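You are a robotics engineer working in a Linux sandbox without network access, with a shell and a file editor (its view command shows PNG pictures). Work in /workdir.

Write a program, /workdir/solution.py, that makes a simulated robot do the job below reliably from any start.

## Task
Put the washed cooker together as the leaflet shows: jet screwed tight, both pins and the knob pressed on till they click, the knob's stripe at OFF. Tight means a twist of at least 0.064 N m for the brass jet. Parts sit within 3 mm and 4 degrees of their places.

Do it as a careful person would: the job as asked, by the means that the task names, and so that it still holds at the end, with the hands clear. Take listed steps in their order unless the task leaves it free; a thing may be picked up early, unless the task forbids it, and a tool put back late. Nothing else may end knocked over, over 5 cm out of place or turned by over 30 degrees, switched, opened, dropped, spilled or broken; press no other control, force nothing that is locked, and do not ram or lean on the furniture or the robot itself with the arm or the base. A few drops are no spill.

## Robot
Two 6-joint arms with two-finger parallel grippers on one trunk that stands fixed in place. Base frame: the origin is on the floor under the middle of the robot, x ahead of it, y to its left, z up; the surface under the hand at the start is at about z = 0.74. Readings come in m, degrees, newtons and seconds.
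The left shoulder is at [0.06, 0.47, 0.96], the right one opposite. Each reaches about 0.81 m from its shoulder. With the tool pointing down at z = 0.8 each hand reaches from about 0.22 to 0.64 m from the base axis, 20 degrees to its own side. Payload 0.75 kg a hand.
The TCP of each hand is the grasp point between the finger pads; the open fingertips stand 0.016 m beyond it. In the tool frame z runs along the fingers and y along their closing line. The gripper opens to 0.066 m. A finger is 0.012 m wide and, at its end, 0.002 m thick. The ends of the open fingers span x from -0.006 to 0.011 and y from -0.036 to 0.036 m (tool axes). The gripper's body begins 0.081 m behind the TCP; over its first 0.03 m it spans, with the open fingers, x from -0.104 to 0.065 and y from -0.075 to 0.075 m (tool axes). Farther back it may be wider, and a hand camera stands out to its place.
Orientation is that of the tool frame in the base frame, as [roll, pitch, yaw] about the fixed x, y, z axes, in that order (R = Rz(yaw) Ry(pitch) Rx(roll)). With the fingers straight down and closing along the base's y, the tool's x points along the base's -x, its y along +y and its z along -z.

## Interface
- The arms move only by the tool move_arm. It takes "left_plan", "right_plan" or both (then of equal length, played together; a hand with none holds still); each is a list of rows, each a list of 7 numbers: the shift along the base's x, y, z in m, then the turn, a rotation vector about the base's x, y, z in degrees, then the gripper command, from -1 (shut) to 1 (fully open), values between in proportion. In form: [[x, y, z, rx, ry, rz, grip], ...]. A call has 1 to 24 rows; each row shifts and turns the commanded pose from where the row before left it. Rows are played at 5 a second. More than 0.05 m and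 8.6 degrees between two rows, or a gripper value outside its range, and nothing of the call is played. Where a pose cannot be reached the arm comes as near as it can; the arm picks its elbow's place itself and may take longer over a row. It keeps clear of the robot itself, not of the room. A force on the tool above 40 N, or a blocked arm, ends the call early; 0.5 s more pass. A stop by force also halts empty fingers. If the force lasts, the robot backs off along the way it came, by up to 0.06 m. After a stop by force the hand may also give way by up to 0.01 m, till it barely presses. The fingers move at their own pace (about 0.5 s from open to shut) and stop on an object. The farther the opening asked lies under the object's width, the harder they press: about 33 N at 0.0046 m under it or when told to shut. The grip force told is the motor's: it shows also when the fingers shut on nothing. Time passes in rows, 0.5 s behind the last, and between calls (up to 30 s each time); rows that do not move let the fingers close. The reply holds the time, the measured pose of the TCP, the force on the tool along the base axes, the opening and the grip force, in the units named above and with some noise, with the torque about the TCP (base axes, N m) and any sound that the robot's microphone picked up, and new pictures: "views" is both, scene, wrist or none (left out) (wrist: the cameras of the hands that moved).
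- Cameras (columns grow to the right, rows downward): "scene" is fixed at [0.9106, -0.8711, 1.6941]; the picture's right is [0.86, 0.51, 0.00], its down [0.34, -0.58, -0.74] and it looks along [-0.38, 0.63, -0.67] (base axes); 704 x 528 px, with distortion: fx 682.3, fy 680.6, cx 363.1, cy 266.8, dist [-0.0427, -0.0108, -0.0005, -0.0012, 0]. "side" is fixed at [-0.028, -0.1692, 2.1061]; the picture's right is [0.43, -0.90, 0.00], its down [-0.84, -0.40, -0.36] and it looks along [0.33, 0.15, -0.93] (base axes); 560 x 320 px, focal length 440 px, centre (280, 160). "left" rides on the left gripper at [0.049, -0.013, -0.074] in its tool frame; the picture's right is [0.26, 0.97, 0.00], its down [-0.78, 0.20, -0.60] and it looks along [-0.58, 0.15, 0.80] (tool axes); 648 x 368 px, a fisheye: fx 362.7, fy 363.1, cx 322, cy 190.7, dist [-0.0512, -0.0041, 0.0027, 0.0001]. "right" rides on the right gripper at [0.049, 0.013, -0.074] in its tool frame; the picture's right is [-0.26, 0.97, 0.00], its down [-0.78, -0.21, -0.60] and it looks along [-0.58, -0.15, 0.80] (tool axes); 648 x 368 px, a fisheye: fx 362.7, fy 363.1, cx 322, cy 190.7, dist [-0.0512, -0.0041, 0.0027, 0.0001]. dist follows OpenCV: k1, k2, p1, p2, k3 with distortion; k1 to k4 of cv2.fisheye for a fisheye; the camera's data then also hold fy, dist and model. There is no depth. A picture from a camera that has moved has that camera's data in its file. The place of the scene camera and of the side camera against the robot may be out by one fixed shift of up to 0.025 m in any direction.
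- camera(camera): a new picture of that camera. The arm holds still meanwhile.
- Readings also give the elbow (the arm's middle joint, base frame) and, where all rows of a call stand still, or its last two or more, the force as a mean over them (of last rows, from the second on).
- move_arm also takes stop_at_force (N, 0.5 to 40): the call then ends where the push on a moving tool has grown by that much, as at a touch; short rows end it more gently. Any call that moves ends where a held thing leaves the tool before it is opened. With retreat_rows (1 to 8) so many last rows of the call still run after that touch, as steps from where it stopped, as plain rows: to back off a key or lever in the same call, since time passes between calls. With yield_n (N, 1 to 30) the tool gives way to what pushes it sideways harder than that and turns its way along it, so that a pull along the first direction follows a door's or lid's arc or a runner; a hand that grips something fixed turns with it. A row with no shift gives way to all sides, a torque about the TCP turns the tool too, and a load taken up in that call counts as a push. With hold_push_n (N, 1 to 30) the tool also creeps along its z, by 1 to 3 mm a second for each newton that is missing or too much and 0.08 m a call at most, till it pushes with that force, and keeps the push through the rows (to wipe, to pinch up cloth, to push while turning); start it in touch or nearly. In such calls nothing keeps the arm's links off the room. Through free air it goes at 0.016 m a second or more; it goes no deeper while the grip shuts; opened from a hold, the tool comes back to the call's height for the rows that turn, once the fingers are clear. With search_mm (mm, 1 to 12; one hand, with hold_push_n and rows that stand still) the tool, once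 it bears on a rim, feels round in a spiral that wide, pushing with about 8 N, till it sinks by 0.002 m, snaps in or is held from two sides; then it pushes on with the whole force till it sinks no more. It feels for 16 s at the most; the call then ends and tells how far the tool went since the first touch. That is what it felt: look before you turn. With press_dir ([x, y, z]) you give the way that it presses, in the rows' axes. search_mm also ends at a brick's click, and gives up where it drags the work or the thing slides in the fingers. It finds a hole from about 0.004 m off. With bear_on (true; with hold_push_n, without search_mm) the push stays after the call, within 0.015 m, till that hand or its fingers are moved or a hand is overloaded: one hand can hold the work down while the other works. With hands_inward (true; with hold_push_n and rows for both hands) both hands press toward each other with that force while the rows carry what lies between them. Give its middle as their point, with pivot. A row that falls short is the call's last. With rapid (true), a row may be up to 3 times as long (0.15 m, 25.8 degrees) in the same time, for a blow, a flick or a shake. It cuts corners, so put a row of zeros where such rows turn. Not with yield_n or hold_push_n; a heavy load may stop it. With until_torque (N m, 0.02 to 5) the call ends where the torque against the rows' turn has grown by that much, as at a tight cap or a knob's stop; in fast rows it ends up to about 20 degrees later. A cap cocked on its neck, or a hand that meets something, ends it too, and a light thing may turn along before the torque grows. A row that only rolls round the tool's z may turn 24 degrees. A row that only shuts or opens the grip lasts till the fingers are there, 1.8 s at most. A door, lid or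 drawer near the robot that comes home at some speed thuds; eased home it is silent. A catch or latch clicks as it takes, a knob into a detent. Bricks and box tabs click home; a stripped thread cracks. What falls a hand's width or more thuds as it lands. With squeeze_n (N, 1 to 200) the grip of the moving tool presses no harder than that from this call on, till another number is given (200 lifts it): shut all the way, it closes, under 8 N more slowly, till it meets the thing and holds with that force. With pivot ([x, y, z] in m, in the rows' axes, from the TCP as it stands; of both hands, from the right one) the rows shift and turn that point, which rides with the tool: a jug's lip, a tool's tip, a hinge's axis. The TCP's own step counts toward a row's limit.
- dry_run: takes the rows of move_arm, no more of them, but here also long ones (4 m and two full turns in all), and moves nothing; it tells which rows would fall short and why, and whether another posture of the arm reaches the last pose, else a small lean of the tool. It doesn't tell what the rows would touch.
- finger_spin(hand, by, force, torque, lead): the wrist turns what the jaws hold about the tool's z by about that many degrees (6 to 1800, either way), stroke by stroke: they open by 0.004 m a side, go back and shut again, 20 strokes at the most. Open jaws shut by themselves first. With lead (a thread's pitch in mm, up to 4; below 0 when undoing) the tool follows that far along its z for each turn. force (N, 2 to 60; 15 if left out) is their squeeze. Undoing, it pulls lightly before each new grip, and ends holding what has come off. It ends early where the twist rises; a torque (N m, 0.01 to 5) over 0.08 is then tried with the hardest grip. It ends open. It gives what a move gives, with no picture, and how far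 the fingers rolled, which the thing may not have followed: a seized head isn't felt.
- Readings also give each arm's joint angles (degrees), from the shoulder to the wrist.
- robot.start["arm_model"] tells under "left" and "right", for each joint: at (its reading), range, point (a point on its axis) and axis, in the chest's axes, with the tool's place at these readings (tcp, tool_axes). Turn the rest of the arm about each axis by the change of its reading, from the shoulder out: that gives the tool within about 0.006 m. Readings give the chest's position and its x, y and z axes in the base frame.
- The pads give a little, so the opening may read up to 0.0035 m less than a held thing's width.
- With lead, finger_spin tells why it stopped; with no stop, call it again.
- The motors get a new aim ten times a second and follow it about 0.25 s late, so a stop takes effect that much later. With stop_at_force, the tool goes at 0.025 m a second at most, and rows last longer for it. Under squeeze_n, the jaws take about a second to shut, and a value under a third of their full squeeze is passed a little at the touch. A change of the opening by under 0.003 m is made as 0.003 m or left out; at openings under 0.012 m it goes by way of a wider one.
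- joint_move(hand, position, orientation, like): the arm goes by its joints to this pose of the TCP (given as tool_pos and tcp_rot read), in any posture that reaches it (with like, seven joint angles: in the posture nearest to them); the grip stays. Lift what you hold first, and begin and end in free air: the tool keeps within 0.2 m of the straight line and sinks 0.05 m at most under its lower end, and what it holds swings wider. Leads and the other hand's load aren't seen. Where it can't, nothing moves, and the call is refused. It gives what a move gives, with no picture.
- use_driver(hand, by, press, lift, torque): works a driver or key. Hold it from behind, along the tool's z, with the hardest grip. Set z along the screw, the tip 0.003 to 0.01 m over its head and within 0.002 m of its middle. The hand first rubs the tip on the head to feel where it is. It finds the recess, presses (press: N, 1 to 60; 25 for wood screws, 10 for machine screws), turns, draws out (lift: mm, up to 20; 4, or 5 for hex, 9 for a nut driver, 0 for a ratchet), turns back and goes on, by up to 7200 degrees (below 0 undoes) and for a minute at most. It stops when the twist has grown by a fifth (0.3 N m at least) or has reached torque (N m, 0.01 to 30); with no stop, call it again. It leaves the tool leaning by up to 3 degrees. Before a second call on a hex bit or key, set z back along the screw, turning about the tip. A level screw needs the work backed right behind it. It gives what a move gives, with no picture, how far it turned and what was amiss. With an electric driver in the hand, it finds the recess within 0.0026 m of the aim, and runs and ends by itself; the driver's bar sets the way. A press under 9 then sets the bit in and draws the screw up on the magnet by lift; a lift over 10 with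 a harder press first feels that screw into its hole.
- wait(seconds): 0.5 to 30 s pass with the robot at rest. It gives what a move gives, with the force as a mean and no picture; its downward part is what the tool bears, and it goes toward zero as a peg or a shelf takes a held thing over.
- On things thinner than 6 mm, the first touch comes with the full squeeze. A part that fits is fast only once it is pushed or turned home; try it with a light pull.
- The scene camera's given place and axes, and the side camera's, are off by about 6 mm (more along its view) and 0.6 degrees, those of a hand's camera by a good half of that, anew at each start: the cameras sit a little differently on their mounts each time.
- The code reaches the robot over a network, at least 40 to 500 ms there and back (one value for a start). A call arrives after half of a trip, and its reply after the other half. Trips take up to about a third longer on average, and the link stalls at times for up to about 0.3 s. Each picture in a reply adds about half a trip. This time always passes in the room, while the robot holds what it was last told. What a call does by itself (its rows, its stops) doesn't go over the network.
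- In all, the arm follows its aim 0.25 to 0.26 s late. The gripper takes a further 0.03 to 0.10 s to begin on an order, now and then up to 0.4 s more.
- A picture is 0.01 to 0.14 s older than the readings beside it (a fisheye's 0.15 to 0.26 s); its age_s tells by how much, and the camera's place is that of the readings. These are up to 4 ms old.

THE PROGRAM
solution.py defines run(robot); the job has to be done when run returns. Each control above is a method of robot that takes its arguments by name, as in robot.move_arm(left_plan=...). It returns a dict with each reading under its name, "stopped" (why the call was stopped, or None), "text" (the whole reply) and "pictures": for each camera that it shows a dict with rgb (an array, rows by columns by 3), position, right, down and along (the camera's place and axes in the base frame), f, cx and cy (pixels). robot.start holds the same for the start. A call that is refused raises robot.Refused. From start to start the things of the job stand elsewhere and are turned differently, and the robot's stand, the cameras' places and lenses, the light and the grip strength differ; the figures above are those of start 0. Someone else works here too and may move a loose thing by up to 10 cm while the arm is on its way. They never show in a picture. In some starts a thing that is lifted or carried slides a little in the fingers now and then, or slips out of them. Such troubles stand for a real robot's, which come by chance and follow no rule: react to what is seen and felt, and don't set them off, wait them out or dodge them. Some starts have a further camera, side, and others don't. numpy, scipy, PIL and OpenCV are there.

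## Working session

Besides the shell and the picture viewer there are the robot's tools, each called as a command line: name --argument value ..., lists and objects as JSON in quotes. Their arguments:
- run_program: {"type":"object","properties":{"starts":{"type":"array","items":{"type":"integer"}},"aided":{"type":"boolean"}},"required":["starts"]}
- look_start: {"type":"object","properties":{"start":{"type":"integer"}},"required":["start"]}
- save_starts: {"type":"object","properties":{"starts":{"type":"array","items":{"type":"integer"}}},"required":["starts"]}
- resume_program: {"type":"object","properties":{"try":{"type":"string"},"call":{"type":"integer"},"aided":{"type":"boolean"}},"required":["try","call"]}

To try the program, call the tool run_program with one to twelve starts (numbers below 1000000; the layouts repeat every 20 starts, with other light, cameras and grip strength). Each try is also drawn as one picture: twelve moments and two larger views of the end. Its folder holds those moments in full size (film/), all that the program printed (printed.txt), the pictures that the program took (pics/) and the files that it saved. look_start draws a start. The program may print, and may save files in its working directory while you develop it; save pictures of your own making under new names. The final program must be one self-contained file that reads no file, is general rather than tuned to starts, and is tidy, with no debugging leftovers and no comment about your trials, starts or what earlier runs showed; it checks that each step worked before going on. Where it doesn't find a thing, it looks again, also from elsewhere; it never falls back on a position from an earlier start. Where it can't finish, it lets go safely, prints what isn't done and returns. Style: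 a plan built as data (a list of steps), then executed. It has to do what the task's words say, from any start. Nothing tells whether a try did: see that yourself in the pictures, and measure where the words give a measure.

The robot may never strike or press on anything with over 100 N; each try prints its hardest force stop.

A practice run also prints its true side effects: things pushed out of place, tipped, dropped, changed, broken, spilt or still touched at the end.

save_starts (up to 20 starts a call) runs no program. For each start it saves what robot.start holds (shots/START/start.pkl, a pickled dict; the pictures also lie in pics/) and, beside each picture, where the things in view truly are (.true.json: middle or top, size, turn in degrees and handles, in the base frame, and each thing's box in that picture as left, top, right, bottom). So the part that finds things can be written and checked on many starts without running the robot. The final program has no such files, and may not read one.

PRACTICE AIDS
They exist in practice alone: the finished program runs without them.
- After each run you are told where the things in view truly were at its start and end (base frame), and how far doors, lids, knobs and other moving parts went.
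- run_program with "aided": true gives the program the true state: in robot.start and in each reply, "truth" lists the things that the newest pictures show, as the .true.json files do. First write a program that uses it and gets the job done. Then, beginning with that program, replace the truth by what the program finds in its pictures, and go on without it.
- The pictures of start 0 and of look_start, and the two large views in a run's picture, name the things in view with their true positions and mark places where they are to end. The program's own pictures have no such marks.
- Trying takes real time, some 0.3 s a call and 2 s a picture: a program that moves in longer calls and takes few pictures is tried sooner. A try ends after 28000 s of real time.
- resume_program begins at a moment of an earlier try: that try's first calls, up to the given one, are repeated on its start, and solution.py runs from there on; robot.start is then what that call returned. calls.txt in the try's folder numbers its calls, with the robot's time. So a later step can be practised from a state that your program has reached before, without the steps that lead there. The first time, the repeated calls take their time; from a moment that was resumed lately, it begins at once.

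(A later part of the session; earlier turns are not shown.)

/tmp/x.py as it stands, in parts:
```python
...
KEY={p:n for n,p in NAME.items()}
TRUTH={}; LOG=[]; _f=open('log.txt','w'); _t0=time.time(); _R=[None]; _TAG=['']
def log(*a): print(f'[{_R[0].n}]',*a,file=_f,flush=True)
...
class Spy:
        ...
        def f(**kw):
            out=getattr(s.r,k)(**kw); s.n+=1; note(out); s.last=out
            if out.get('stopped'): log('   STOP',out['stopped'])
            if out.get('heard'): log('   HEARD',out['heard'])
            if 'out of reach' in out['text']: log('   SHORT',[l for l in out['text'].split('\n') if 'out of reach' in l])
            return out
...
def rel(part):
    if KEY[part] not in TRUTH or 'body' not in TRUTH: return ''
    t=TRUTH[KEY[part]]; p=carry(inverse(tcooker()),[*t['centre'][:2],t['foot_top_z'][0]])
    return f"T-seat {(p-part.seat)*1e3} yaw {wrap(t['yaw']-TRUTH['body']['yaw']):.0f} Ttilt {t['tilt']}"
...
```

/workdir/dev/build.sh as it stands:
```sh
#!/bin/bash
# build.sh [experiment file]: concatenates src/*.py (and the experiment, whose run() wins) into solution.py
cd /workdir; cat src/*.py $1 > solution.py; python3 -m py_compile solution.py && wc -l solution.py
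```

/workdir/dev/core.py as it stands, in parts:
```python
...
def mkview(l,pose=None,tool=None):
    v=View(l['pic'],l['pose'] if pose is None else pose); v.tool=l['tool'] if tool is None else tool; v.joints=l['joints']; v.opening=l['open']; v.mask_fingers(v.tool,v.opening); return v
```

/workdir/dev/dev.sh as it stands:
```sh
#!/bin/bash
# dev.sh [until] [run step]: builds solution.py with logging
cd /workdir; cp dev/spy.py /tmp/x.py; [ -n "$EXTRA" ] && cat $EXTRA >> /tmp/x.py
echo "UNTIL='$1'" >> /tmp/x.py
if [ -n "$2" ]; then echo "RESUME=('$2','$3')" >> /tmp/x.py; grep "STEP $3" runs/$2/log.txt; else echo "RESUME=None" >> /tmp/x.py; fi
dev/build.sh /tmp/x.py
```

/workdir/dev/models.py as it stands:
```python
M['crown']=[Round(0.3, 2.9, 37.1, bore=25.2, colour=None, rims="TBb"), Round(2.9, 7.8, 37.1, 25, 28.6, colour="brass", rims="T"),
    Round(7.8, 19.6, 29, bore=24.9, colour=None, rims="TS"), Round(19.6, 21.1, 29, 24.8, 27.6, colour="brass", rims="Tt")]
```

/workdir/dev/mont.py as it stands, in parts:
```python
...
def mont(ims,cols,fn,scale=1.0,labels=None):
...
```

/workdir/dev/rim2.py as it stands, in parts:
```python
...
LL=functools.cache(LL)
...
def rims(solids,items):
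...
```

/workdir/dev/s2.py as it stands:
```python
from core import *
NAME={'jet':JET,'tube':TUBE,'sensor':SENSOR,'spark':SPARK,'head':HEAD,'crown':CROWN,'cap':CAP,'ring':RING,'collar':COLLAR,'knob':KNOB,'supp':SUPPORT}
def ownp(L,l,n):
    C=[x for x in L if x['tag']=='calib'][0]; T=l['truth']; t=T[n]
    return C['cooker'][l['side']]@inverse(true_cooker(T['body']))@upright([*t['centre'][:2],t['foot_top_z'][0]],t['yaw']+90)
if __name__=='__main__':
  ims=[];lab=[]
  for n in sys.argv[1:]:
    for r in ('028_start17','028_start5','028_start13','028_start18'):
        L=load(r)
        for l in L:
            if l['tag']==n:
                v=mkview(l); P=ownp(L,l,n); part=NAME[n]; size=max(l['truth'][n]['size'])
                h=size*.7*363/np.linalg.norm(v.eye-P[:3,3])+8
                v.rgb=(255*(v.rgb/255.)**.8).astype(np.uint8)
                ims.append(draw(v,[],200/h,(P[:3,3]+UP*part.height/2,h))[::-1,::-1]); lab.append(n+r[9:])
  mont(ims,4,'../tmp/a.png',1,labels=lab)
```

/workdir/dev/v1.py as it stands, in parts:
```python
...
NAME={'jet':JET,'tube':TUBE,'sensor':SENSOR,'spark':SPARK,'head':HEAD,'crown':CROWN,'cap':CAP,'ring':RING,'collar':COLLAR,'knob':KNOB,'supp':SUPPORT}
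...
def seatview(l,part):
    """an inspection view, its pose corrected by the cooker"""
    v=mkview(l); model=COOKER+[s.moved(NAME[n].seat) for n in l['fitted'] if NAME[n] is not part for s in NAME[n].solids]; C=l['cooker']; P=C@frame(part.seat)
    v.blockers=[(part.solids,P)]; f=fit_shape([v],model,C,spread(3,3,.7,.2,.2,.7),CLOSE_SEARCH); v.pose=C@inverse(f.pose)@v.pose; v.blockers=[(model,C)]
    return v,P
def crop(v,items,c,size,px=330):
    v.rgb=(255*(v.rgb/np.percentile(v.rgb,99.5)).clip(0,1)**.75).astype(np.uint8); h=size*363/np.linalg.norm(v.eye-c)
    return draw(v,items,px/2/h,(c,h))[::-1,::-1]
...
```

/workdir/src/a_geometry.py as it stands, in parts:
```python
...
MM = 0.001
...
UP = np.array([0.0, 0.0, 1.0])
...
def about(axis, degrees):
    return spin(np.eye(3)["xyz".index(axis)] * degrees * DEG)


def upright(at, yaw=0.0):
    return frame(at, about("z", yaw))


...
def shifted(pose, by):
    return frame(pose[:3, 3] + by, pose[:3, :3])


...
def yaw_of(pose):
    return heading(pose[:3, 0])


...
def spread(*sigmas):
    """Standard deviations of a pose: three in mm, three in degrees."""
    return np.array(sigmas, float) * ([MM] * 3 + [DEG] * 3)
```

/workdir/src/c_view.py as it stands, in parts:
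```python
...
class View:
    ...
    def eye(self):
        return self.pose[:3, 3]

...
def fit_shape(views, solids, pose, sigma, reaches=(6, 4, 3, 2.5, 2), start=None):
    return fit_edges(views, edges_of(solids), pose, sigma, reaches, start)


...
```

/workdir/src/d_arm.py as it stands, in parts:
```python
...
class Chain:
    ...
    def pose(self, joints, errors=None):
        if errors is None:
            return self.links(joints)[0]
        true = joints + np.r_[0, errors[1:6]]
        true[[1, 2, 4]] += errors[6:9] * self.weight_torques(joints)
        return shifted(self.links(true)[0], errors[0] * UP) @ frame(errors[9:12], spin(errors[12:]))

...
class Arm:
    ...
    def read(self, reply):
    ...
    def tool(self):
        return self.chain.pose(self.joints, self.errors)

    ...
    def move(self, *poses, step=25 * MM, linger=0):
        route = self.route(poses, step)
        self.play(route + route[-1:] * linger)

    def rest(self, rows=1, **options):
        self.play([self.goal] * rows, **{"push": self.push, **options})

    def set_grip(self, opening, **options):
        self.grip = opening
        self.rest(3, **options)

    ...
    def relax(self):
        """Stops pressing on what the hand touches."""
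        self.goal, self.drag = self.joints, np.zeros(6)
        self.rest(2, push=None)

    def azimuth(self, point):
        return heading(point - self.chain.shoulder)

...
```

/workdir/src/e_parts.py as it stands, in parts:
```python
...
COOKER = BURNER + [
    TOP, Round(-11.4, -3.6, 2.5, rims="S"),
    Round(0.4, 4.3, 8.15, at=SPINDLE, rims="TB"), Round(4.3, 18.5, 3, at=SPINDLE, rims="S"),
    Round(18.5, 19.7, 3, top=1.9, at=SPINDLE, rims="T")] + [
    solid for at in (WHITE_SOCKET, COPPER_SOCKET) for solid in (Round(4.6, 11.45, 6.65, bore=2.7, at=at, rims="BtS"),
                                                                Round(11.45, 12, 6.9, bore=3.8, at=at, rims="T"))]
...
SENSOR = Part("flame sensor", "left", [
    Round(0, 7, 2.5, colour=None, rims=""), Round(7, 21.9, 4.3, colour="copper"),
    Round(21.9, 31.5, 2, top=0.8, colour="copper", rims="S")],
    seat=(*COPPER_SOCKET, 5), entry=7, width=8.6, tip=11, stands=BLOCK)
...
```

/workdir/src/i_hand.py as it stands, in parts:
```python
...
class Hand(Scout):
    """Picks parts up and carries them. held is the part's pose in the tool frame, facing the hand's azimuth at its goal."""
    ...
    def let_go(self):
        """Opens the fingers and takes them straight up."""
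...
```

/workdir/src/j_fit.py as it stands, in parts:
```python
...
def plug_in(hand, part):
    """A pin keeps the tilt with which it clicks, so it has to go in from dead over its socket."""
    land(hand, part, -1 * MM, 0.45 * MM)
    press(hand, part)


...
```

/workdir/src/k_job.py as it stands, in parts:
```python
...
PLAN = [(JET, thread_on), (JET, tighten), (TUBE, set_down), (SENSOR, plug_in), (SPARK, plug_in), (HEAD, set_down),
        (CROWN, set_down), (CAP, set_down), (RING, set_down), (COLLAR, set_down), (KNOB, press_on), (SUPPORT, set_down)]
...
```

```bash
cd /workdir; grep -n "settle\|dab" runs/032_start6/log.txt | tail -8 | cut -c1-150; grep -n "settle\|dab" runs/032_start2/log.txt | head -8 | cut -c1-150; sed -n '205,209p' runs/032_start6/calls.txt | cut -c1-1200; cat runs/032_start*/log.txt | grep dab | awk -F'->' '{print $2}' | cut -c1-70
```

```text
34:[119]   dab at [-0.3 -0.   7. ] -> [ 0.5  0.7 -1.5] T-seat [0.7 0.2 3.5] yaw 146 Ttilt 1
43:[139]   settle 1 [ 0.2 -0.9 -0.2  0.2 -0.2 -0.1]
49:[160]   settle 3 [ 0.4 -0.1  0.2 -0.1  0.  -0. ]
50:[161]   dab at [-0.2  0.   7. ] -> [-0.3  0.3 -1. ] T-seat [-0.3  0.2  4.5] yaw 146 Ttilt 2
53:[166]   dab at [ 0.  -0.1  7. ] -> [ 0.2 -0.  -0.5] T-seat [-0.3  0.2  4.5] yaw 146 Ttilt 1
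62:[184]   settle 2 [-0.1 -0.6  0.5 -0.4 -0.2 -0.3]
67:[206]   settle 4 [ 0.6 -0.1 -0.6 -0.1  0.   0.2]
68:[207]   dab at [-0.2  0.   7. ] -> [ 0.3 -3.3  0.1] T-seat [-2.1 -1.7  7.5] yaw 179 Ttilt 2
10:[50]   settle 2 [-0.9  0.2 -0.3  0.3  0.1  0. ]
15:[75]   settle 7 [-0.3  0.  -1.   0.2  0.  -0.1]
16:[76]   dab at [-0.3 -0.   7. ] -> [ 2.7 -3.2  1. ] T-seat [-1.7 -4.   7.5] yaw 132 Ttilt 6
19:[81]   dab at [-0.2 -0.   7. ] -> [ 1.7 -4.   1.8] T-seat [-2.7 -3.   7.5] yaw 132 Ttilt 6
22:[86]   dab at [-0.3 -0.   7. ] -> [ 0.2 -0.1  0.1] T-seat [-0.7  1.   5.5] yaw 133 Ttilt 3
33:[108]   settle 1 [ 0.2 -0.7  0.9 -0.2  0.  -0.1]
42:[132]   settle 3 [ 0.4 -0.3  0.8  0.   0.   0.1]
43:[133]   dab at [-0.2  0.   7. ] -> [0.7 0.2 1. ] T-seat [0.3 1.  6.5] yaw 133 Ttilt 3
205 297.1 s move_arm
206 299.8 s move_arm
207 303.2 s move_arm
208 303.3 s camera
209 304.4 s move_arm
 [ 0.6  0.1 -1.6] T-seat [ 0.3 -0.   3.5] yaw 144 Ttilt 1
 [3.9 1.4 3.8] T-seat [ 4.3 -2.   7.5] yaw 145 Ttilt 2
 [ 1.8 -0.   0.3] T-seat [ 1.3 -1.   4.5] yaw 146 Ttilt 7
 [ 1.5 -0.1  0.2] T-seat [ 1.3 -1.   4.5] yaw 146 Ttilt 5
 [-0.   0.2 -0.9] T-seat [ 1.3 -0.   4.5] yaw 146 Ttilt 2
 [ 0.2  0.2 -1. ] T-seat [0.3 1.  6.5] yaw 173 Ttilt 3
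 [ 0.8  0.1 -3. ] T-seat [-1.7  2.   7.5] yaw 174 Ttilt 7
 [-0.3 -0.1 -3.7] T-seat [-2.7  3.   6.5] yaw 174 Ttilt 7
 [-0.7  0.2 -3.8] T-seat [-2.7  3.   6.5] yaw 174 Ttilt 6
 [ 1.   0.4 -3.4] T-seat [-1.7  2.   7.5] yaw 174 Ttilt 7
 [-0.3 -0.3 -4.2] T-seat [-3.7  3.   6.5] yaw 174 Ttilt 8
 [ 2.7 -3.2  1. ] T-seat [-1.7 -4.   7.5] yaw 132 Ttilt 6
 [ 1.7 -4.   1.8] T-seat [-2.7 -3.   7.5] yaw 132 Ttilt 6
 [ 0.2 -0.1  0.1] T-seat [-0.7  1.   5.5] yaw 133 Ttilt 3
 [0.7 0.2 1. ] T-seat [0.3 1.  6.5] yaw 133 Ttilt 3
 [0.8 0.2 1.5] T-seat [0.3 1.  6.5] yaw 133 Ttilt 5
 [0.6 0.8 0.4] T-seat [0.3 0.  6.5] yaw 134 Ttilt 1
 [0.4 0.7 0.6] T-seat [0.3 1.  6.5] yaw 134 Ttilt 4
 [ 0.5 -0.2 -0.4] T-seat [0.3 0.  4.5] yaw 134 Ttilt 1
 [ 1.1 -0.1 -0.1] T-seat [1.3 0.  6.5] yaw -179 Ttilt 1
 [ 1.  0. -1.] T-seat [0.3 1.  6.5] yaw -178 Ttilt 2
 [-0.1 -0.2 -0.2] T-seat [1.3 1.  6.5] yaw -177 Ttilt 1
 [-0.8  0.  -0.7] T-seat [0.3 1.  5.5] yaw -175 Ttilt 3
 [-1.2 -0.2 -0.6] T-seat [0.3 1.  5.5] yaw -175 Ttilt 3
 [ 1.2 -0.2  0.2] T-seat [ 2.3 -1.   6.5] yaw -173 Ttilt 4
 [ 1.1  0.6 -2.3] T-seat [-0.7  3.   6.5] yaw -169 Ttilt 9
 [ 0.6  0.5 -2.1] T-seat [-1.7  3.   7.5] yaw -168 Ttilt 11
 [ 1.9  0.3 -2.4] T-seat [-0.7  0.  12.5] yaw 68 Ttilt 110
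 [ 2.2  0.4 -2.7] T-seat [-0.7  0.  12.5] yaw 68 Ttilt 110
 [ 0.7  0.1 -3.8] T-seat [-2.7  2.  10.5] yaw 68 Ttilt 110
 [-0.8  0.2 -0.7] T-seat [-0.9  1.4  5.5] yaw -163 Ttilt 7
 [-0.7  0.8 -0.6] T-seat [0.  0.4 5.5] yaw -164 Ttilt 5
 [ 0.5 -0.3  1. ] T-seat [-0.  -0.6  5.5] yaw -165 Ttilt 4
 [ 0.9  0.5 -0.9] T-seat [0.  0.4 5.5] yaw -165 Ttilt 3
 [ 0.8  0.5 -1.1] T-seat [0.  0.4 5.5] yaw -165 Ttilt 3
 [ 1.1  0.1 -2.9] T-seat [ 0.6 -0.6  4.5] yaw -179 Ttilt 0
 [ 0.9  0.4 -1.4] T-seat [0.6 0.4 6.5] yaw -179 Ttilt 2
 [ 0.9  0.3 -1.7] T-seat [0.6 0.4 6.5] yaw -180 Ttilt 2
 [ 1.1  0.4 -1.5] T-seat [0.6 0.4 6.5] yaw -180 Ttilt 3
 [ 1.   0.7 -1.5] T-seat [-0.4  0.5  6.5] yaw -180 Ttilt 4
 [-0.3 -0.1 -0.3] T-seat [0.6 0.4 6.5] yaw 179 Ttilt 2
 [-0.  -0.1 -0.5] T-seat [0.6 0.4 6.5] yaw 179 Ttilt 2
 [ 1.7 -0.1  0.1] T-seat [0.  0.4 6.5] yaw -168 Ttilt 9
 [ 0.  -0.2 -0.4] T-seat [-1.9  2.5  5.5] yaw -152 Ttilt 10
 [ 0.   0.5 -2. ] T-seat [-0.3  1.2  4.5] yaw 148 Ttilt 4
 [ 0.5  0.7 -1.5] T-seat [0.7 0.2 3.5] yaw 146 Ttilt 1
 [-0.3  0.3 -1. ] T-seat [-0.3  0.2  4.5] yaw 146 Ttilt 2
 [ 0.2 -0.  -0.5] T-seat [-0.3  0.2  4.5] yaw 146 Ttilt 1
 [ 0.3 -3.3  0.1] T-seat [-2.1 -1.7  7.5] yaw 179 Ttilt 2
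 [ 0.5  0.2 -1.6] T-seat [ 0.3 -0.7  4.5] yaw -153 Ttilt 1
 [-0.3 -0.  -1.1] T-seat [0.2 0.3 4.5] yaw -153 Ttilt 1
 [-0.2 -0.2 -0.6] T-seat [ 0.3 -0.7  4.5] yaw -153 Ttilt 1
 [-0.   0.3 -0.9] T-seat [0.2 0.3 5.5] yaw -154 Ttilt 3
 [-0.3  0.3 -1.5] T-seat [-0.7  0.4  5.5] yaw 179 Ttilt 3
 [-0.3  0.5 -3. ] T-seat [-0.7  0.4  4.5] yaw 179 Ttilt 3
 [ 1.4  0.5 -3.7] T-seat [-0.7  0.4  5.5] yaw 179 Ttilt 2
 [-1.  -0.1 -4.3] T-seat [-6.8  3.1  8.5] yaw 178 Ttilt 6
 [-1.6  0.1 -5.5] T-seat [-5.8  3.1  6.5] yaw 177 Ttilt 6
 [-0.5  0.2 -3.4] T-seat [-3.8  2.2  8.5] yaw 177 Ttilt 7
 [ 0.5 -0.2 -4. ] T-seat [-4.8  2.2  9.5] yaw 177 Ttilt 12
 [ 0.6 -0.8 -4.8] T-seat [-9.   5.9 10.5] yaw 108 Ttilt 116
 [ 1.3  0.3 -3.8] T-seat [-8.   7.  11.5] yaw 108 Ttilt 116
 [ 0.9 -0.5 -3.3] T-seat [-9.   5.9 12.5] yaw 108 Ttilt 116
```

```bash
cd /workdir/dev; cat rim2.py; cat > /tmp/v.py <<'EOF'
from v1 import *
ims=[];lab=[]
for n,runs in (('sensor',(2,6,7)),('spark',(2,3,7))):
  for s in runs:
    L=LL(f'032_start{s}'); part=NAME[n]
    for l in [l for l in L if l['step']==n and l['tag']=='inspect'][:2]:
        v,P=seatview(l,part); ims.append(crop(v,[(part.solids,P),(COOKER[-4:],l['cooker'])],P[:3,3]+UP*.015,.021,400)); lab.append(f"{n} {s} T{l['truth'][n]['tilt']}")
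mont(ims,4,'../tmp/a.png',1,labels=lab)
EOF
python3 - < /tmp/v.py
```

```text
from v1 import *
import functools
LL=functools.cache(LL)
from s2 import ownp
def items_of(n,runs):
    part=NAME[n]; out=[]
    for r in ('028_start17','028_start5','028_start13','028_start18'):
        L=LL(r)
        for l in L:
            if l['tag']==n and l['truth'][n]['tilt']<5 and l['truth'][n]['foot_top_z'][0]>.742:
                v=mkview(l); P=ownp(L,l,n); P=spot(v,part,upright([*P[:2,3],part.stands]),.015,lambda p,f:np.ones(len(f),bool)).pose
                P=shifted(P,(P[:3,3]-v.eye)*(part.stands-P[2,3])/(P[2,3]-v.eye[2])); out.append(([v],upright(P[:3,3],yaw_of(P)),'tray'))
    for r in runs:
        ls=[l for l in LL(r) if l['step']==n]
        vs=[seatview(l,part) for l in ls if l['tag']=='inspect'][-2:]
        if vs and ls[-1]['truth'][n]['tilt']<2: out.append(([v for v,P in vs],vs[0][1]@upright([0,0,0],ls[-1]['truth'][n]['yaw']-ls[-1]['truth']['body']['yaw'] if part.period else 0),'seat'))
        for a,b in zip(ls,ls[1:]):
            if a['tag']=='find' and b['tag']=='pick' and b['part'] is None and b['places'][n][2,3]<.77:
                P=b['places'][n]; v=mkview(a); P=shifted(P,(P[:3,3]-v.eye)*(part.stands-P[2,3])/(P[2,3]-v.eye[2])); out.append(([v,mkview(b)],upright(P[:3,3],yaw_of(P)),'pick')); break
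    return out
def rims(solids,items):
    for si,s in enumerate(solids):
        if not isinstance(s,Round): continue
        for key,(r,z) in dict(T=(s.top,s.high),B=(s.radius,s.low),t=(s.bore,s.high),b=(s.bore,s.low)).items():
            if key not in s.rims or not r: continue
            A=[];b=[];w=[]
            for vs,P,_ in items:
              for v in vs:
                p,ways=s.circle(r,z,1*MM); ok=~hidden(solids,np.eye(4),p,carry(inverse(P),v.eye)); out=unit((p-s.at)*[1,1,0])@P[:3,:3].T
                p=carry(P,p); ok&=v.sees(p)
                if not ok.any(): continue
                px,nm=v.across(p[ok],ways[ok]@P[:3,:3].T); o,wt=v.find_edges(px,nm,3)
                A.append(np.stack([((v.project(p[ok]+d*.1*MM)-px)*nm).sum(1)*10 for d in (out[ok],UP)],1)); b.append(o); w.append(wt)
            if not A: continue
            A=np.vstack(A);b=np.concatenate(b);w=np.concatenate(w); x=np.zeros(2)
            for sc in (3,2,1,.7,.7,.7):
                m=b-A@x; t=w/(1+(m/sc)**2); x=np.linalg.solve(A.T@(A*t[:,None])+np.eye(2),A.T@(t*b))
            m=b-A@x; print(f'  {si}{key} r {r*1e3:.1f}->{r*1e3+x[0]:.2f} z {z*1e3:.1f}->{z*1e3+x[1]:.2f} n {len(b)} match {(w*np.exp(-m**2/2)).mean():.2f}')
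if __name__=='__main__':
    M={}; exec(open('models.py').read()); runs=sys.argv[1].split(',')
    for n in sys.argv[2:]:
        S=M.get(n,NAME[n].solids); y=3 if NAME[n].period else 0
        items=[(vs,fit_shape(vs,S,P,spread(2,2,.02,.02,.02,y)).pose,t) for vs,P,t in items_of(n,runs)]
        fs=[fit_shape(vs,S,P,spread(3,3,3,.1,.1,y)) for vs,P,t in items]
        print(n,'free dz',[f"{t[0]}{(f.pose[2,3]-P[2,3])*1e3:.1f}/{f.share:.2f}" for f,(vs,P,t) in zip(fs,items)]); rims(S,items)
```

View /workdir/tmp/a.png

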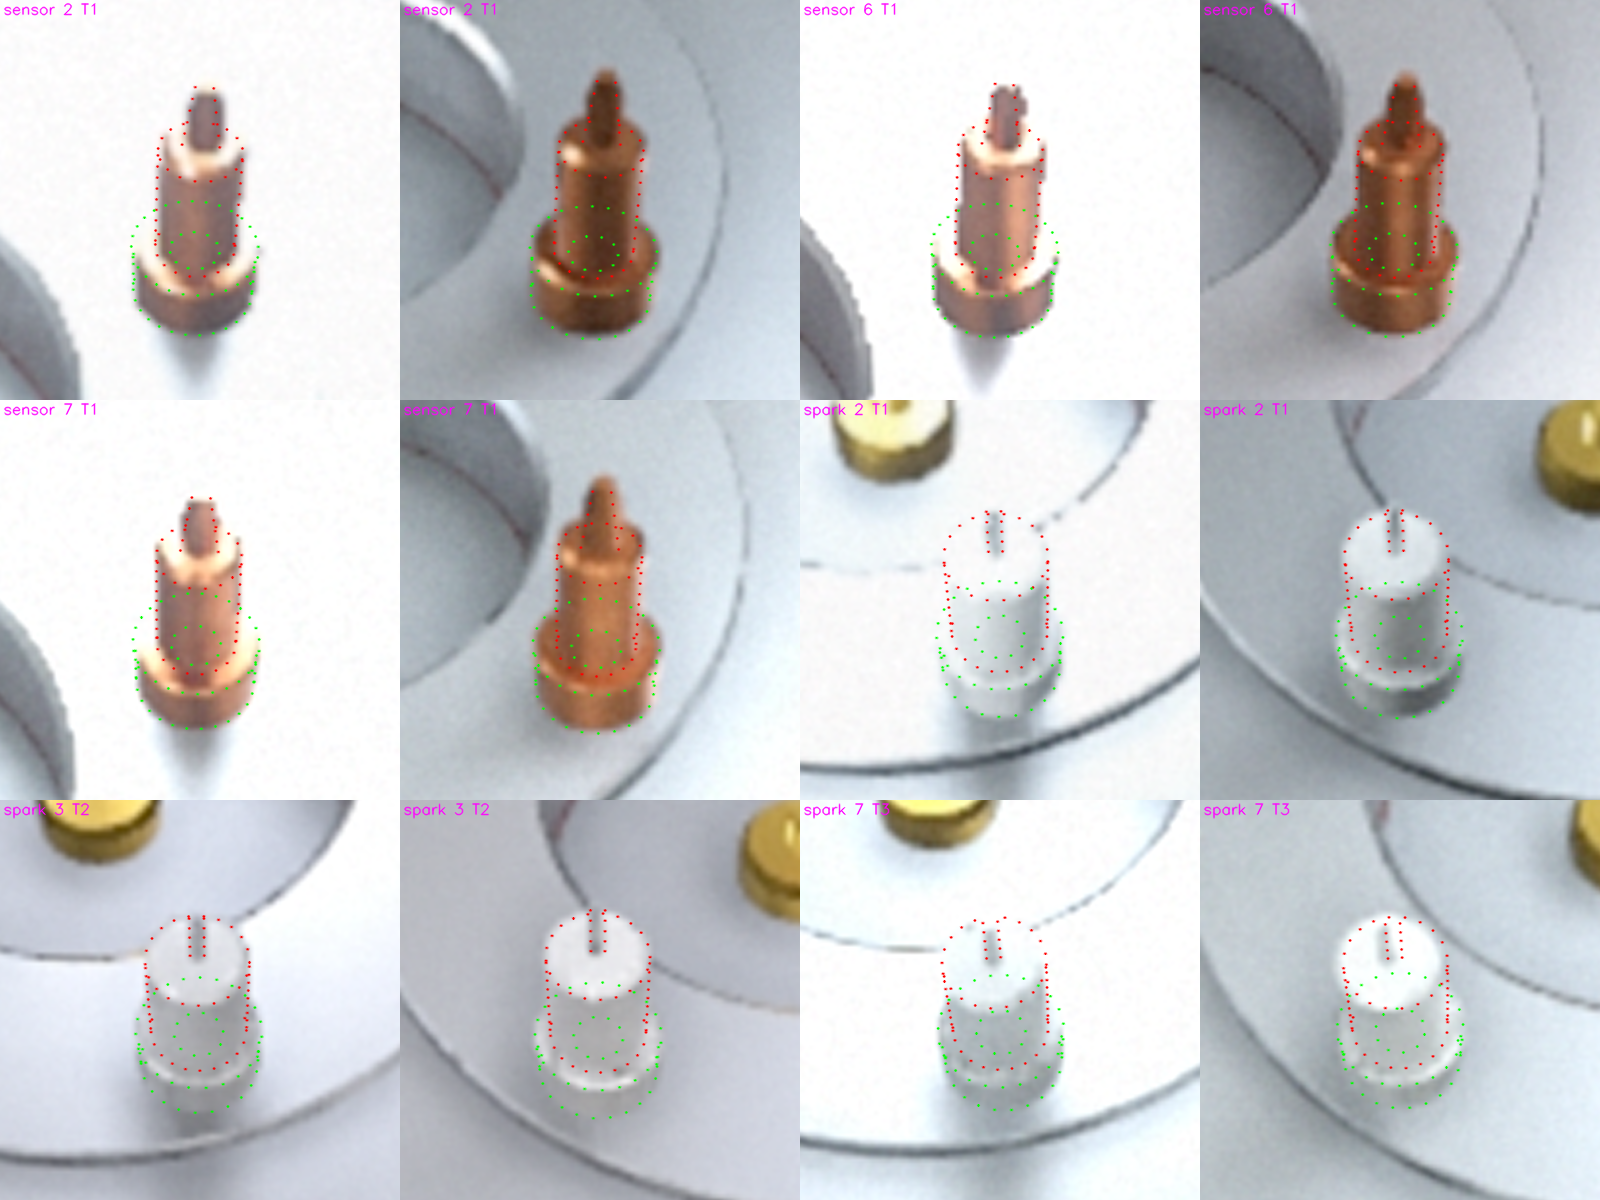

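```bash
cd /workdir/dev; cat > rim3.py <<'EOF'
from rim2 import *
def seated(n,runs,maxtilt=1):
    part=NAME[n]; out=[]
    for r in runs:
        ls=[l for l in LL(r) if l['step']==n]
        for a,b in zip(ls,ls[1:]):
            if a['tag']=='inspect' and b['tag']=='inspect' and b['n']-a['n']<5 and b['truth'][n]['tilt']<=maxtilt:
                vs=[seatview(l,part) for l in (a,b)]; t=b['truth']
                out.append(([v for v,P in vs],vs[0][1]@upright([0,0,0],t[n]['yaw']-t['body']['yaw'] if part.period else 0),'seat',t))
    return out
def picks(n,runs):
    part=NAME[n]; out=[]
    for r in runs:
        ls=[l for l in LL(r) if l['step']==n]
        for a,b in zip(ls,ls[1:]):
            if a['tag']=='find' and b['tag']=='pick' and b['part'] is None and b['places'][n][2,3]<.77:
                P=b['places'][n]; v=mkview(a); P=shifted(P,(P[:3,3]-v.eye)*(part.stands-P[2,3])/(P[2,3]-v.eye[2])); out.append(([v,mkview(b)],upright(P[:3,3],yaw_of(P)),'pick',b['truth'])); break
    return out
if __name__=='__main__':
    M={}; exec(open('models.py').read()); runs=[r.split('/')[-1] for p in sys.argv[1].split(',') for r in sorted(glob.glob(f'/workdir/runs/{p}*'))]
    for n in sys.argv[2:]:
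      S=M.get(n,NAME[n].solids); y=3 if NAME[n].period else 0
      for get in (seated,picks):
        its=get(n,runs); xy=.3 if get is seated else 2
        if not its: continue
        items=[(vs,fit_shape(vs,S,P,spread(xy,xy,.02,.02,.02,y)).pose,t) for vs,P,t,T in its]
        fs=[fit_shape(vs,S,P,spread(3,3,3,.1,.1,y)) for vs,P,t in items]
        print(n,its[0][3][n]['size'],'Tz',np.mean([T[n]['foot_top_z'] for *_,T in its],0)*1e3,'free dz',[f"{t[0]}{(f.pose[2,3]-P[2,3])*1e3:.1f}/{f.share:.2f}" for f,(vs,P,t) in zip(fs,items)]); rims(S,items)
EOF
python3 rim3.py 031_start0,032 sensor spark
```

```text
sensor [0.009, 0.009, 0.032] Tz [814.2 846.4] free dz ['s1.2/0.75', 's1.2/0.74', 's1.0/0.72', 's1.1/0.72', 's2.0/0.72']
  1T r 4.3->4.33 z 21.9->22.64 n 260 match 0.61
  1B r 4.3->4.13 z 7.0->7.22 n 167 match 0.67
sensor [0.009, 0.009, 0.032] Tz [749. 781.] free dz ['p0.9/0.79', 'p1.1/0.78', 'p0.9/0.79', 'p0.9/0.80', 'p-0.8/0.75', 'p-0.9/0.78', 'p0.3/0.81']
  1T r 4.3->4.35 z 21.9->22.17 n 366 match 0.61
  1B r 4.3->4.35 z 7.0->7.14 n 229 match 0.89
spark [0.01, 0.01, 0.032] Tz [815. 847.] free dz ['s0.1/0.66', 's0.5/0.58', 's0.5/0.63']
  1T r 5.2->5.27 z 23.1->23.37 n 188 match 0.63
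  1B r 5.2->5.00 z 7.9->6.63 n 114 match 0.50
spark [0.01, 0.01, 0.032] Tz [749. 781.] free dz ['p1.5/0.80', 'p0.3/0.89', 'p-0.2/0.84', 'p-1.1/0.91', 'p-0.4/0.83', 'p0.1/0.82']
  1T r 5.2->5.27 z 23.1->23.07 n 380 match 0.87
  1B r 5.2->5.30 z 7.9->8.31 n 228 match 0.68
```

```bash
cd /workdir/dev; cat > /tmp/xp.py <<'EOF'
# experiment: can a clicked pin be straightened?
def plug2(hand,part):
    lg=Hand.let_go; Hand.let_go=lambda h:None
    plug_in(hand,part); Hand.let_go=lg
    hand.relax(); base=hand.tool; A=about('z',hand.azimuth(base[:3,3]))
    def st(t): log('   X',t,A.T@(hand.tool[:3,3]-base[:3,3])*1e3,rel(part),TRUTH[KEY[part]]['centre'])
    st('start')
    for f in ([3,0,0],[-3,0,0],[6,0,0],[-6,0,0],[0,3,0],[0,-3,0],[10,0,-5],[-10,0,-5]):
        hand.set_grip(0); hand.rest(2)
        hand.rest(4,push=np.r_[A@f,0,0,0]); st(f'push {f}')
        hand.relax(); hand.set_grip(16*MM); st('  opened')
        hand.move(shifted(base,A@[0,0,3*MM])); hand.move(base)
    hand.let_go()
PLAN[:]=[(SENSOR,plug2)]
EOF
EXTRA=/tmp/xp.py ./dev.sh sensor 032_start1 sensor
```

```text
[44] STEP sensor 90s
1664 solution.py
```

resume_program --try "032_start1" --call 44 --aided true

```text
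start 1: the program ran to its end; ended at 769 s after 514 calls; force stops 0; side effects: none; picture: runs/033_start1/film.png
truly, at the start (base frame, m): spare cooker body middle [0.49, 0.025, 0.785], turned -90.0 degrees; mixing tube middle [0.657, -0.379, 0.761], turned 32.0 degrees; burner head middle [0.409, -0.191, 0.755], turned -91.0 degrees; brass burner crown middle [0.408, -0.293, 0.754], turned -91.0 degrees; burner cap middle [0.46, -0.379, 0.751], turned -91.0 degrees; drip ring middle [0.578, -0.243, 0.753], turned -91.0 degrees; spare pan support middle [0.531, 0.356, 0.774], turned 14.0 degrees; knob collar middle [0.373, 0.41, 0.748], turned -88.0 degrees; brass jet middle [0.545, -0.382, 0.754], turned 89.0 degrees; spare cooker knob middle [0.376, 0.336, 0.756], turned -88.0 degrees; spark pin middle [0.38, 0.227, 0.765], turned 92.0 degrees; flame sensor middle [0.379, 0.267, 0.765], turned 92.0 degrees; pin block middle [0.379, 0.247, 0.75], turned -88.0 degrees; pan support tray middle [0.494, 0.327, 0.747], turned -88.0 degrees; burner tray middle [0.516, -0.278, 0.747], turned -91.0 degrees
truly, at the end (base frame, m): spare cooker body middle [0.489, 0.026, 0.785], turned -91.0 degrees; mixing tube middle [0.657, -0.379, 0.761], turned 32.0 degrees; burner head middle [0.409, -0.191, 0.755], turned -91.0 degrees; brass burner crown middle [0.408, -0.293, 0.754], turned -91.0 degrees; burner cap middle [0.46, -0.379, 0.751], turned -91.0 degrees; drip ring middle [0.578, -0.243, 0.753], turned -91.0 degrees; spare pan support middle [0.531, 0.356, 0.774], turned 14.0 degrees; knob collar middle [0.373, 0.41, 0.748], turned -88.0 degrees; brass jet middle [0.545, -0.382, 0.754], turned 89.0 degrees; spare cooker knob middle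 [0.376, 0.336, 0.756], turned -88.0 degrees; spark pin middle [0.38, 0.228, 0.765], turned 93.0 degrees; flame sensor middle [0.475, -0.009, 0.831], turned 56.0 degrees; pin block middle [0.379, 0.248, 0.75], turned -87.0 degrees; burner tray middle [0.516, -0.278, 0.747], turned -91.0 degrees; cooker leaflet middle [0.8, -0.037, 0.873], turned -89.0 degrees; pan support tray middle [0.494, 0.327, 0.747], turned -88.0 degrees
flame sensor: the flame sensor sits askew
flame sensor: the flame sensor sits askew
flame sensor: the flame sensor sits askew
flame sensor: the flame sensor sits askew
flame sensor: the flame sensor sits askew
Traceback (most recent call last):
  File "solution.py", line 1636, in run
    job.step(part,fit)
    ~~~~~~~~^^^^^^^^^^
  File "solution.py", line 1574, in new
    r=old(*a,**k)
  File "solution.py", line 1513, in step
    raise Setback(f"the {part.name} could not be fitted")
<run_path>.Setback: the flame sensor could not be fitted
```

```bash
cd /workdir; d=$(ls -d runs/* | tail -1); echo $d; grep -v "   push\|settle" $d/log.txt | cut -c1-170 | tail -40
```

```text
runs/033_start1
[459]   pick lean 18 azimuth -49 radial -49 facing -49 radial -49
[469]   sink [ 0.1 -0.8  1.3  0.1 -0.2 -0.6] F [-9.0, 9.8, 1.2] 48/0.69 85/0.71
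[474]    HEARD pop
[478]   held [-3.1  0.4  3.6  0.2 -3.2 -0.2] 46/0.54 23/0.27 21/0.24 28 open 7.7 T-err [ 1.7 -1.3  0.2] Ttilt 10
[481]   held [-0.   0.1  0.   0.1  0.  -0. ] 55/0.69 1 open 7.7 T-err [ 0.9 -1.2 -0.1] Ttilt 8
[481]   see_cooker True [-0.7  0.   0.   0.   0.  -0.1] 270/0.79
[485]   dab at [-0.3 -0.   7. ] -> [ 0.4  0.6 -3.8] T-seat [-1.1  1.8  3.5] yaw 147 Ttilt 8
[489]    HEARD snap
[490]    X start [0. 0. 0.] T-seat [-1.1  0.8 -0.5] yaw 147 Ttilt 6 [0.475, -0.01, 0.831]
[493]    X push [3, 0, 0] [ 0.2 -0.1 -0. ] T-seat [-1.1  0.8 -0.5] yaw 147 Ttilt 6 [0.475, -0.01, 0.831]
[495]    X   opened [0.5 0.5 1.1] T-seat [-0.1  0.8  0.5] yaw 147 Ttilt 4 [0.476, -0.01, 0.831]
[500]    X push [-3, 0, 0] [ 0.1 -0.1 -0.1] T-seat [-0.1  0.8 -0.5] yaw 147 Ttilt 4 [0.476, -0.01, 0.831]
[502]    X   opened [-0.2  0.3  0.7] T-seat [-1.1  0.8 -0.5] yaw 147 Ttilt 4 [0.475, -0.01, 0.831]
[507]    X push [6, 0, 0] [3.  0.3 0.1] T-seat [ 1.  -1.2  0.5] yaw 147 Ttilt 5 [0.477, -0.012, 0.831]
[509]    X   opened [3.5 0.3 1. ] T-seat [ 1.  -1.2 -0.5] yaw 147 Ttilt 7 [0.477, -0.012, 0.831]
[514]    X push [-6, 0, 0] [-3.1  0.3 -4.1] T-seat [-1.1  0.8  0.5] yaw 147 Ttilt 5 [0.475, -0.01, 0.832]
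[516]    X   opened [-1.2  0.2 -3.6] T-seat [-1.1  0.8  0.5] yaw 147 Ttilt 6 [0.475, -0.01, 0.832]
[521]    X push [0, 3, 0] [-0.6  0.1 -5.7] T-seat [-1.1  0.8  0.5] yaw 146 Ttilt 5 [0.475, -0.01, 0.832]
[523]    X   opened [ 1.1 -0.9 -5.2] T-seat [-1.1  0.8  0.5] yaw 146 Ttilt 5 [0.475, -0.01, 0.832]
[528]    X push [0, -3, 0] [ 1.2  0.8 -2.1] T-seat [-0.1  0.8  0.5] yaw 147 Ttilt 4 [0.476, -0.01, 0.832]
[530]    X   opened [ 0.8  1.4 -1.6] T-seat [-0.1  0.8  0.5] yaw 147 Ttilt 4 [0.476, -0.01, 0.832]
[535]    X push [10, 0, -5] [ 3.9  0.1 -1. ] T-seat [ 1.  -1.2  0.5] yaw 146 Ttilt 5 [0.477, -0.012, 0.831]
[537]    X   opened [ 4.   0.3 -0.8] T-seat [ 1.  -1.2  0.5] yaw 146 Ttilt 6 [0.477, -0.012, 0.831]
[542]    X push [-10, 0, -5] [-3.5  0.4 -2.9] T-seat [-1.1  0.8 -0.5] yaw 147 Ttilt 6 [0.475, -0.01, 0.831]
[544]    X   opened [-2.4  0.6 -2.2] T-seat [-1.1  1.8 -0.5] yaw 147 Ttilt 8 [0.475, -0.009, 0.831]
[546]   before let go [ 2.5 -0.1 -0.5] push 0.0 T-seat [-1.1  1.8 -0.5] yaw 147 Ttilt 8
[549]   let go T-seat [-1.1  1.8 -0.5] yaw 147 Ttilt 8
[555]   inspect [-0.2  0.3  2.1] [-3.7 -4.1  0. ] 75/0.66 cooker 290/0.73 319/0. | T-seat [-1.1  1.8 -0.5] yaw 147 Ttilt 8
[555]   RECOVER <run_path>.Setback: the flame sensor sits askew
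[558] CRASH Traceback (most recent call last):
  File "solution.py", line 1636, in run
    job.step(part,fit)
    ~~~~~~~~^^^^^^^^^^
  File "solution.py", line 1574, in new
    r=old(*a,**k)
  File "solution.py", line 1513, in step
    raise Setback(f"the {part.name} could not be fitted")
<run_path>.Setback: the flame sensor could not be fitted

[558] END 756s
```

```bash
cd /workdir; grep " X \|inspect\|  let go" runs/033_start1/log.txt | cut -c1-125 | head -64
```

```text
[83]    X start [0. 0. 0.] T-seat [ 0.3 -0.  -0.5] yaw 145 Ttilt 1 [0.478, -0.012, 0.83]
[86]    X push [3, 0, 0] [ 0.1 -0.1 -0. ] T-seat [ 0.3 -0.  -0.5] yaw 145 Ttilt 1 [0.478, -0.012, 0.83]
[88]    X   opened [ 0.2 -0.   0.1] T-seat [ 0.3 -0.  -0.5] yaw 145 Ttilt 1 [0.478, -0.012, 0.83]
[93]    X push [-3, 0, 0] [1.3 0.4 0.9] T-seat [ 0.3 -0.  -0.5] yaw 146 Ttilt 0 [0.478, -0.012, 0.83]
[95]    X   opened [1.3 0.6 1. ] T-seat [ 0.3 -0.  -0.5] yaw 146 Ttilt 0 [0.478, -0.012, 0.83]
[100]    X push [6, 0, 0] [2.6 0.2 1.5] T-seat [ 1.3 -0.  -0.5] yaw 146 Ttilt 4 [0.479, -0.012, 0.83]
[102]    X   opened [3.  0.3 1.5] T-seat [ 1.3 -1.  -0.5] yaw 146 Ttilt 5 [0.479, -0.013, 0.831]
[107]    X push [-6, 0, 0] [-0.1  0.3 -1.1] T-seat [ 0.3 -0.  -0.5] yaw 147 Ttilt 4 [0.478, -0.012, 0.831]
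[109]    X   opened [-0.4  0.4 -0.9] T-seat [ 0.3 -0.   0.5] yaw 147 Ttilt 1 [0.478, -0.012, 0.831]
[114]    X push [0, 3, 0] [-1.3 -0.1 -5. ] T-seat [ 0.3 -0.   0.5] yaw 147 Ttilt 1 [0.478, -0.012, 0.831]
[116]    X   opened [-1.3 -0.8 -4.6] T-seat [ 0.3 -0.   0.5] yaw 147 Ttilt 1 [0.478, -0.012, 0.831]
[121]    X push [0, -3, 0] [ 0.6  0.4 -0.5] T-seat [ 0.3 -0.  -0.5] yaw 147 Ttilt 2 [0.478, -0.012, 0.83]
[123]    X   opened [ 0.6  1.  -0.7] T-seat [ 0.3 -0.  -0.5] yaw 147 Ttilt 2 [0.478, -0.012, 0.83]
[128]    X push [10, 0, -5] [ 1.4  0.3 -0.5] T-seat [ 0.3 -0.  -0.5] yaw 147 Ttilt 2 [0.478, -0.012, 0.83]
[130]    X   opened [ 2.3  0.4 -0.8] T-seat [ 1.3 -1.  -0.5] yaw 147 Ttilt 5 [0.479, -0.013, 0.831]
[135]    X push [-10, 0, -5] [-3.9  0.2 -2.6] T-seat [-0.7  1.  -0.5] yaw 147 Ttilt 7 [0.477, -0.011, 0.831]
[137]    X   opened [-3.7  0.4 -2.6] T-seat [-0.7  1.  -0.5] yaw 147 Ttilt 7 [0.477, -0.011, 0.831]
[142]   let go T-seat [-0.7  1.  -0.5] yaw 147 Ttilt 7
[148]   inspect [-0.5  0.5  2.2] [-3.7 -3.8 -0. ] 83/0.73 cooker 293/0.74 315/0. | T-seat [-0.7  1.  -0.5] yaw 147 Ttilt 7
[184]    X start [0. 0. 0.] T-seat [ 1.3 -0.   1.5] yaw 146 Ttilt 3 [0.479, -0.012, 0.832]
[187]    X push [3, 0, 0] [ 0.2 -0.  -0.1] T-seat [ 1.3 -0.   1.5] yaw 146 Ttilt 3 [0.479, -0.012, 0.832]
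[189]    X   opened [ 0.4  0.2 -0.2] T-seat [ 1.3 -1.   1.5] yaw 146 Ttilt 4 [0.479, -0.013, 0.832]
[194]    X push [-3, 0, 0] [ 0.9 -0.1  0.5] T-seat [ 1.3 -1.   0.5] yaw 147 Ttilt 4 [0.479, -0.013, 0.831]
[196]    X   opened [0.6 0.3 0.3] T-seat [ 1.3 -1.   0.5] yaw 147 Ttilt 4 [0.479, -0.013, 0.831]
[201]    X push [6, 0, 0] [ 0.7  0.1 -1.5] T-seat [ 1.3 -1.   0.5] yaw 146 Ttilt 4 [0.479, -0.013, 0.831]
[203]    X   opened [ 0.7  0.2 -1.3] T-seat [ 1.3 -1.   0.5] yaw 146 Ttilt 6 [0.479, -0.013, 0.831]
[208]    X push [-6, 0, 0] [-1.  -0.1 -0. ] T-seat [ 0.3 -0.   0.5] yaw 147 Ttilt 1 [0.478, -0.012, 0.831]
[210]    X   opened [-0.8  0.   0. ] T-seat [ 0.3 -0.   0.5] yaw 147 Ttilt 0 [0.478, -0.012, 0.831]
[215]    X push [0, 3, 0] [ 0.8 -0.6 -0.2] T-seat [ 0.3 -0.  -0.5] yaw 146 Ttilt 1 [0.478, -0.012, 0.831]
[217]    X   opened [ 1.1 -1.6 -0.7] T-seat [ 0.3 -0.  -0.5] yaw 146 Ttilt 1 [0.478, -0.012, 0.83]
[222]    X push [0, -3, 0] [-0.1  0.5 -1.6] T-seat [ 0.3 -0.  -0.5] yaw 147 Ttilt 1 [0.478, -0.012, 0.83]
[224]    X   opened [-0.6  0.8 -1.4] T-seat [ 0.3 -0.  -0.5] yaw 147 Ttilt 1 [0.478, -0.012, 0.83]
[229]    X push [10, 0, -5] [ 3.3 -0.2  0.7] T-seat [ 1.3 -1.  -0.5] yaw 146 Ttilt 6 [0.479, -0.013, 0.831]
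[231]    X   opened [3.8 0.  0.9] T-seat [ 1.3 -1.  -0.5] yaw 146 Ttilt 8 [0.479, -0.013, 0.831]
[236]    X push [-10, 0, -5] [-3.9 -0.2  0.9] T-seat [-0.7  1.  -0.5] yaw 147 Ttilt 8 [0.477, -0.011, 0.831]
[238]    X   opened [-4.7  0.1  1.3] T-seat [-1.7  2.   0.5] yaw 147 Ttilt 11 [0.476, -0.01, 0.831]
[243]   let go T-seat [-1.7  2.   0.5] yaw 147 Ttilt 11
[249]   inspect [-0.5  1.6  2.4] [-4.3 -6.3 -0. ] 77/0.69 cooker 290/0.73 318/0. | T-seat [-1.7  2.   0.5] yaw 147 Ttilt 11
[287]    X start [0. 0. 0.] T-seat [ 1.  -1.2 -0.5] yaw 148 Ttilt 4 [0.477, -0.012, 0.831]
[290]    X push [3, 0, 0] [ 0.3  0.  -0.1] T-seat [ 1.  -1.2 -0.5] yaw 148 Ttilt 4 [0.477, -0.012, 0.831]
[292]    X   opened [0.2 0.4 0.1] T-seat [ 1.  -1.2 -0.5] yaw 148 Ttilt 4 [0.477, -0.012, 0.831]
[297]    X push [-3, 0, 0] [1.5 0.1 2.6] T-seat [ 1.  -1.2 -0.5] yaw 148 Ttilt 4 [0.477, -0.012, 0.831]
[299]    X   opened [ 2.  -0.8  1.9] T-seat [ 1.  -1.2 -0.5] yaw 148 Ttilt 4 [0.477, -0.012, 0.831]
[304]    X push [6, 0, 0] [1.5 0.  0.8] T-seat [ 2.  -1.2 -0.5] yaw 148 Ttilt 6 [0.478, -0.012, 0.831]
[306]    X   opened [2.2 0.5 0.2] T-seat [ 2.  -1.2 -0.5] yaw 148 Ttilt 7 [0.478, -0.012, 0.831]
[311]    X push [-6, 0, 0] [-1.5 -0.2 -0.3] T-seat [ 0.9 -0.2  0.5] yaw 147 Ttilt 0 [0.477, -0.011, 0.831]
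[313]    X   opened [-1.8 -0.  -0.3] T-seat [-0.1 -0.2  0.5] yaw 147 Ttilt 2 [0.476, -0.011, 0.831]
[318]    X push [0, 3, 0] [ 0.5 -0.2 -1.2] T-seat [-0.1 -0.2 -0.5] yaw 147 Ttilt 2 [0.476, -0.011, 0.831]
[320]    X   opened [ 0.8 -1.2 -2.2] T-seat [-0.1 -0.2 -0.5] yaw 147 Ttilt 2 [0.476, -0.011, 0.83]
[325]    X push [0, -3, 0] [-1.2  0.4 -2.9] T-seat [ 0.9  0.8 -0.5] yaw 147 Ttilt 2 [0.477, -0.01, 0.831]
[327]    X   opened [-0.8  0.5 -4. ] T-seat [ 0.9  0.8 -0.5] yaw 147 Ttilt 3 [0.477, -0.01, 0.831]
[332]    X push [10, 0, -5] [ 2.2 -0.  -0.7] T-seat [ 1.  -1.2 -0.5] yaw 147 Ttilt 4 [0.477, -0.012, 0.831]
[334]    X   opened [ 2.5  0.2 -0.5] T-seat [ 1.  -1.2 -0.5] yaw 147 Ttilt 5 [0.477, -0.012, 0.831]
[339]    X push [-10, 0, -5] [-3.7 -0.1 -2.4] T-seat [-0.1  0.8 -0.5] yaw 147 Ttilt 6 [0.476, -0.01, 0.831]
[341]    X   opened [-4.   0.2 -2.2] T-seat [-0.1  0.8 -0.5] yaw 147 Ttilt 7 [0.476, -0.01, 0.831]
[346]   let go T-seat [-0.1  0.8 -0.5] yaw 147 Ttilt 7
[352]   inspect [ 0.  -0.7  1.8] [-6.6 -4.3  0. ] 86/0.77 cooker 296/0.74 315/0. | T-seat [-0.1  0.8 -0.5] yaw 147 Ttilt 7
[388]    X start [0. 0. 0.] T-seat [ 2.  -1.2 -0.5] yaw 147 Ttilt 6 [0.478, -0.012, 0.831]
[391]    X push [3, 0, 0] [ 0.2 -0.1 -0.1] T-seat [ 2.  -1.2 -0.5] yaw 147 Ttilt 6 [0.478, -0.012, 0.831]
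[393]    X   opened [0.4 0.5 0.1] T-seat [ 2.  -1.2 -0.5] yaw 147 Ttilt 7 [0.478, -0.012, 0.831]
[398]    X push [-3, 0, 0] [-0.2  0.2  0.8] T-seat [ 2.  -1.2 -0.5] yaw 146 Ttilt 7 [0.478, -0.012, 0.831]
[400]    X   opened [ 0.1 -0.5  0.3] T-seat [ 2.  -1.2 -0.5] yaw 146 Ttilt 7 [0.478, -0.012, 0.831]
[405]    X push [6, 0, 0] [ 1.2  0.1 -0.6] T-seat [ 2.  -1.2 -0.5] yaw 147 Ttilt 8 [0.478, -0.012, 0.831]
[407]    X   opened [ 1.5  0.4 -1.1] T-seat [ 2.  -1.2 -0.5] yaw 146 Ttilt 9 [0.478, -0.012, 0.831]
```

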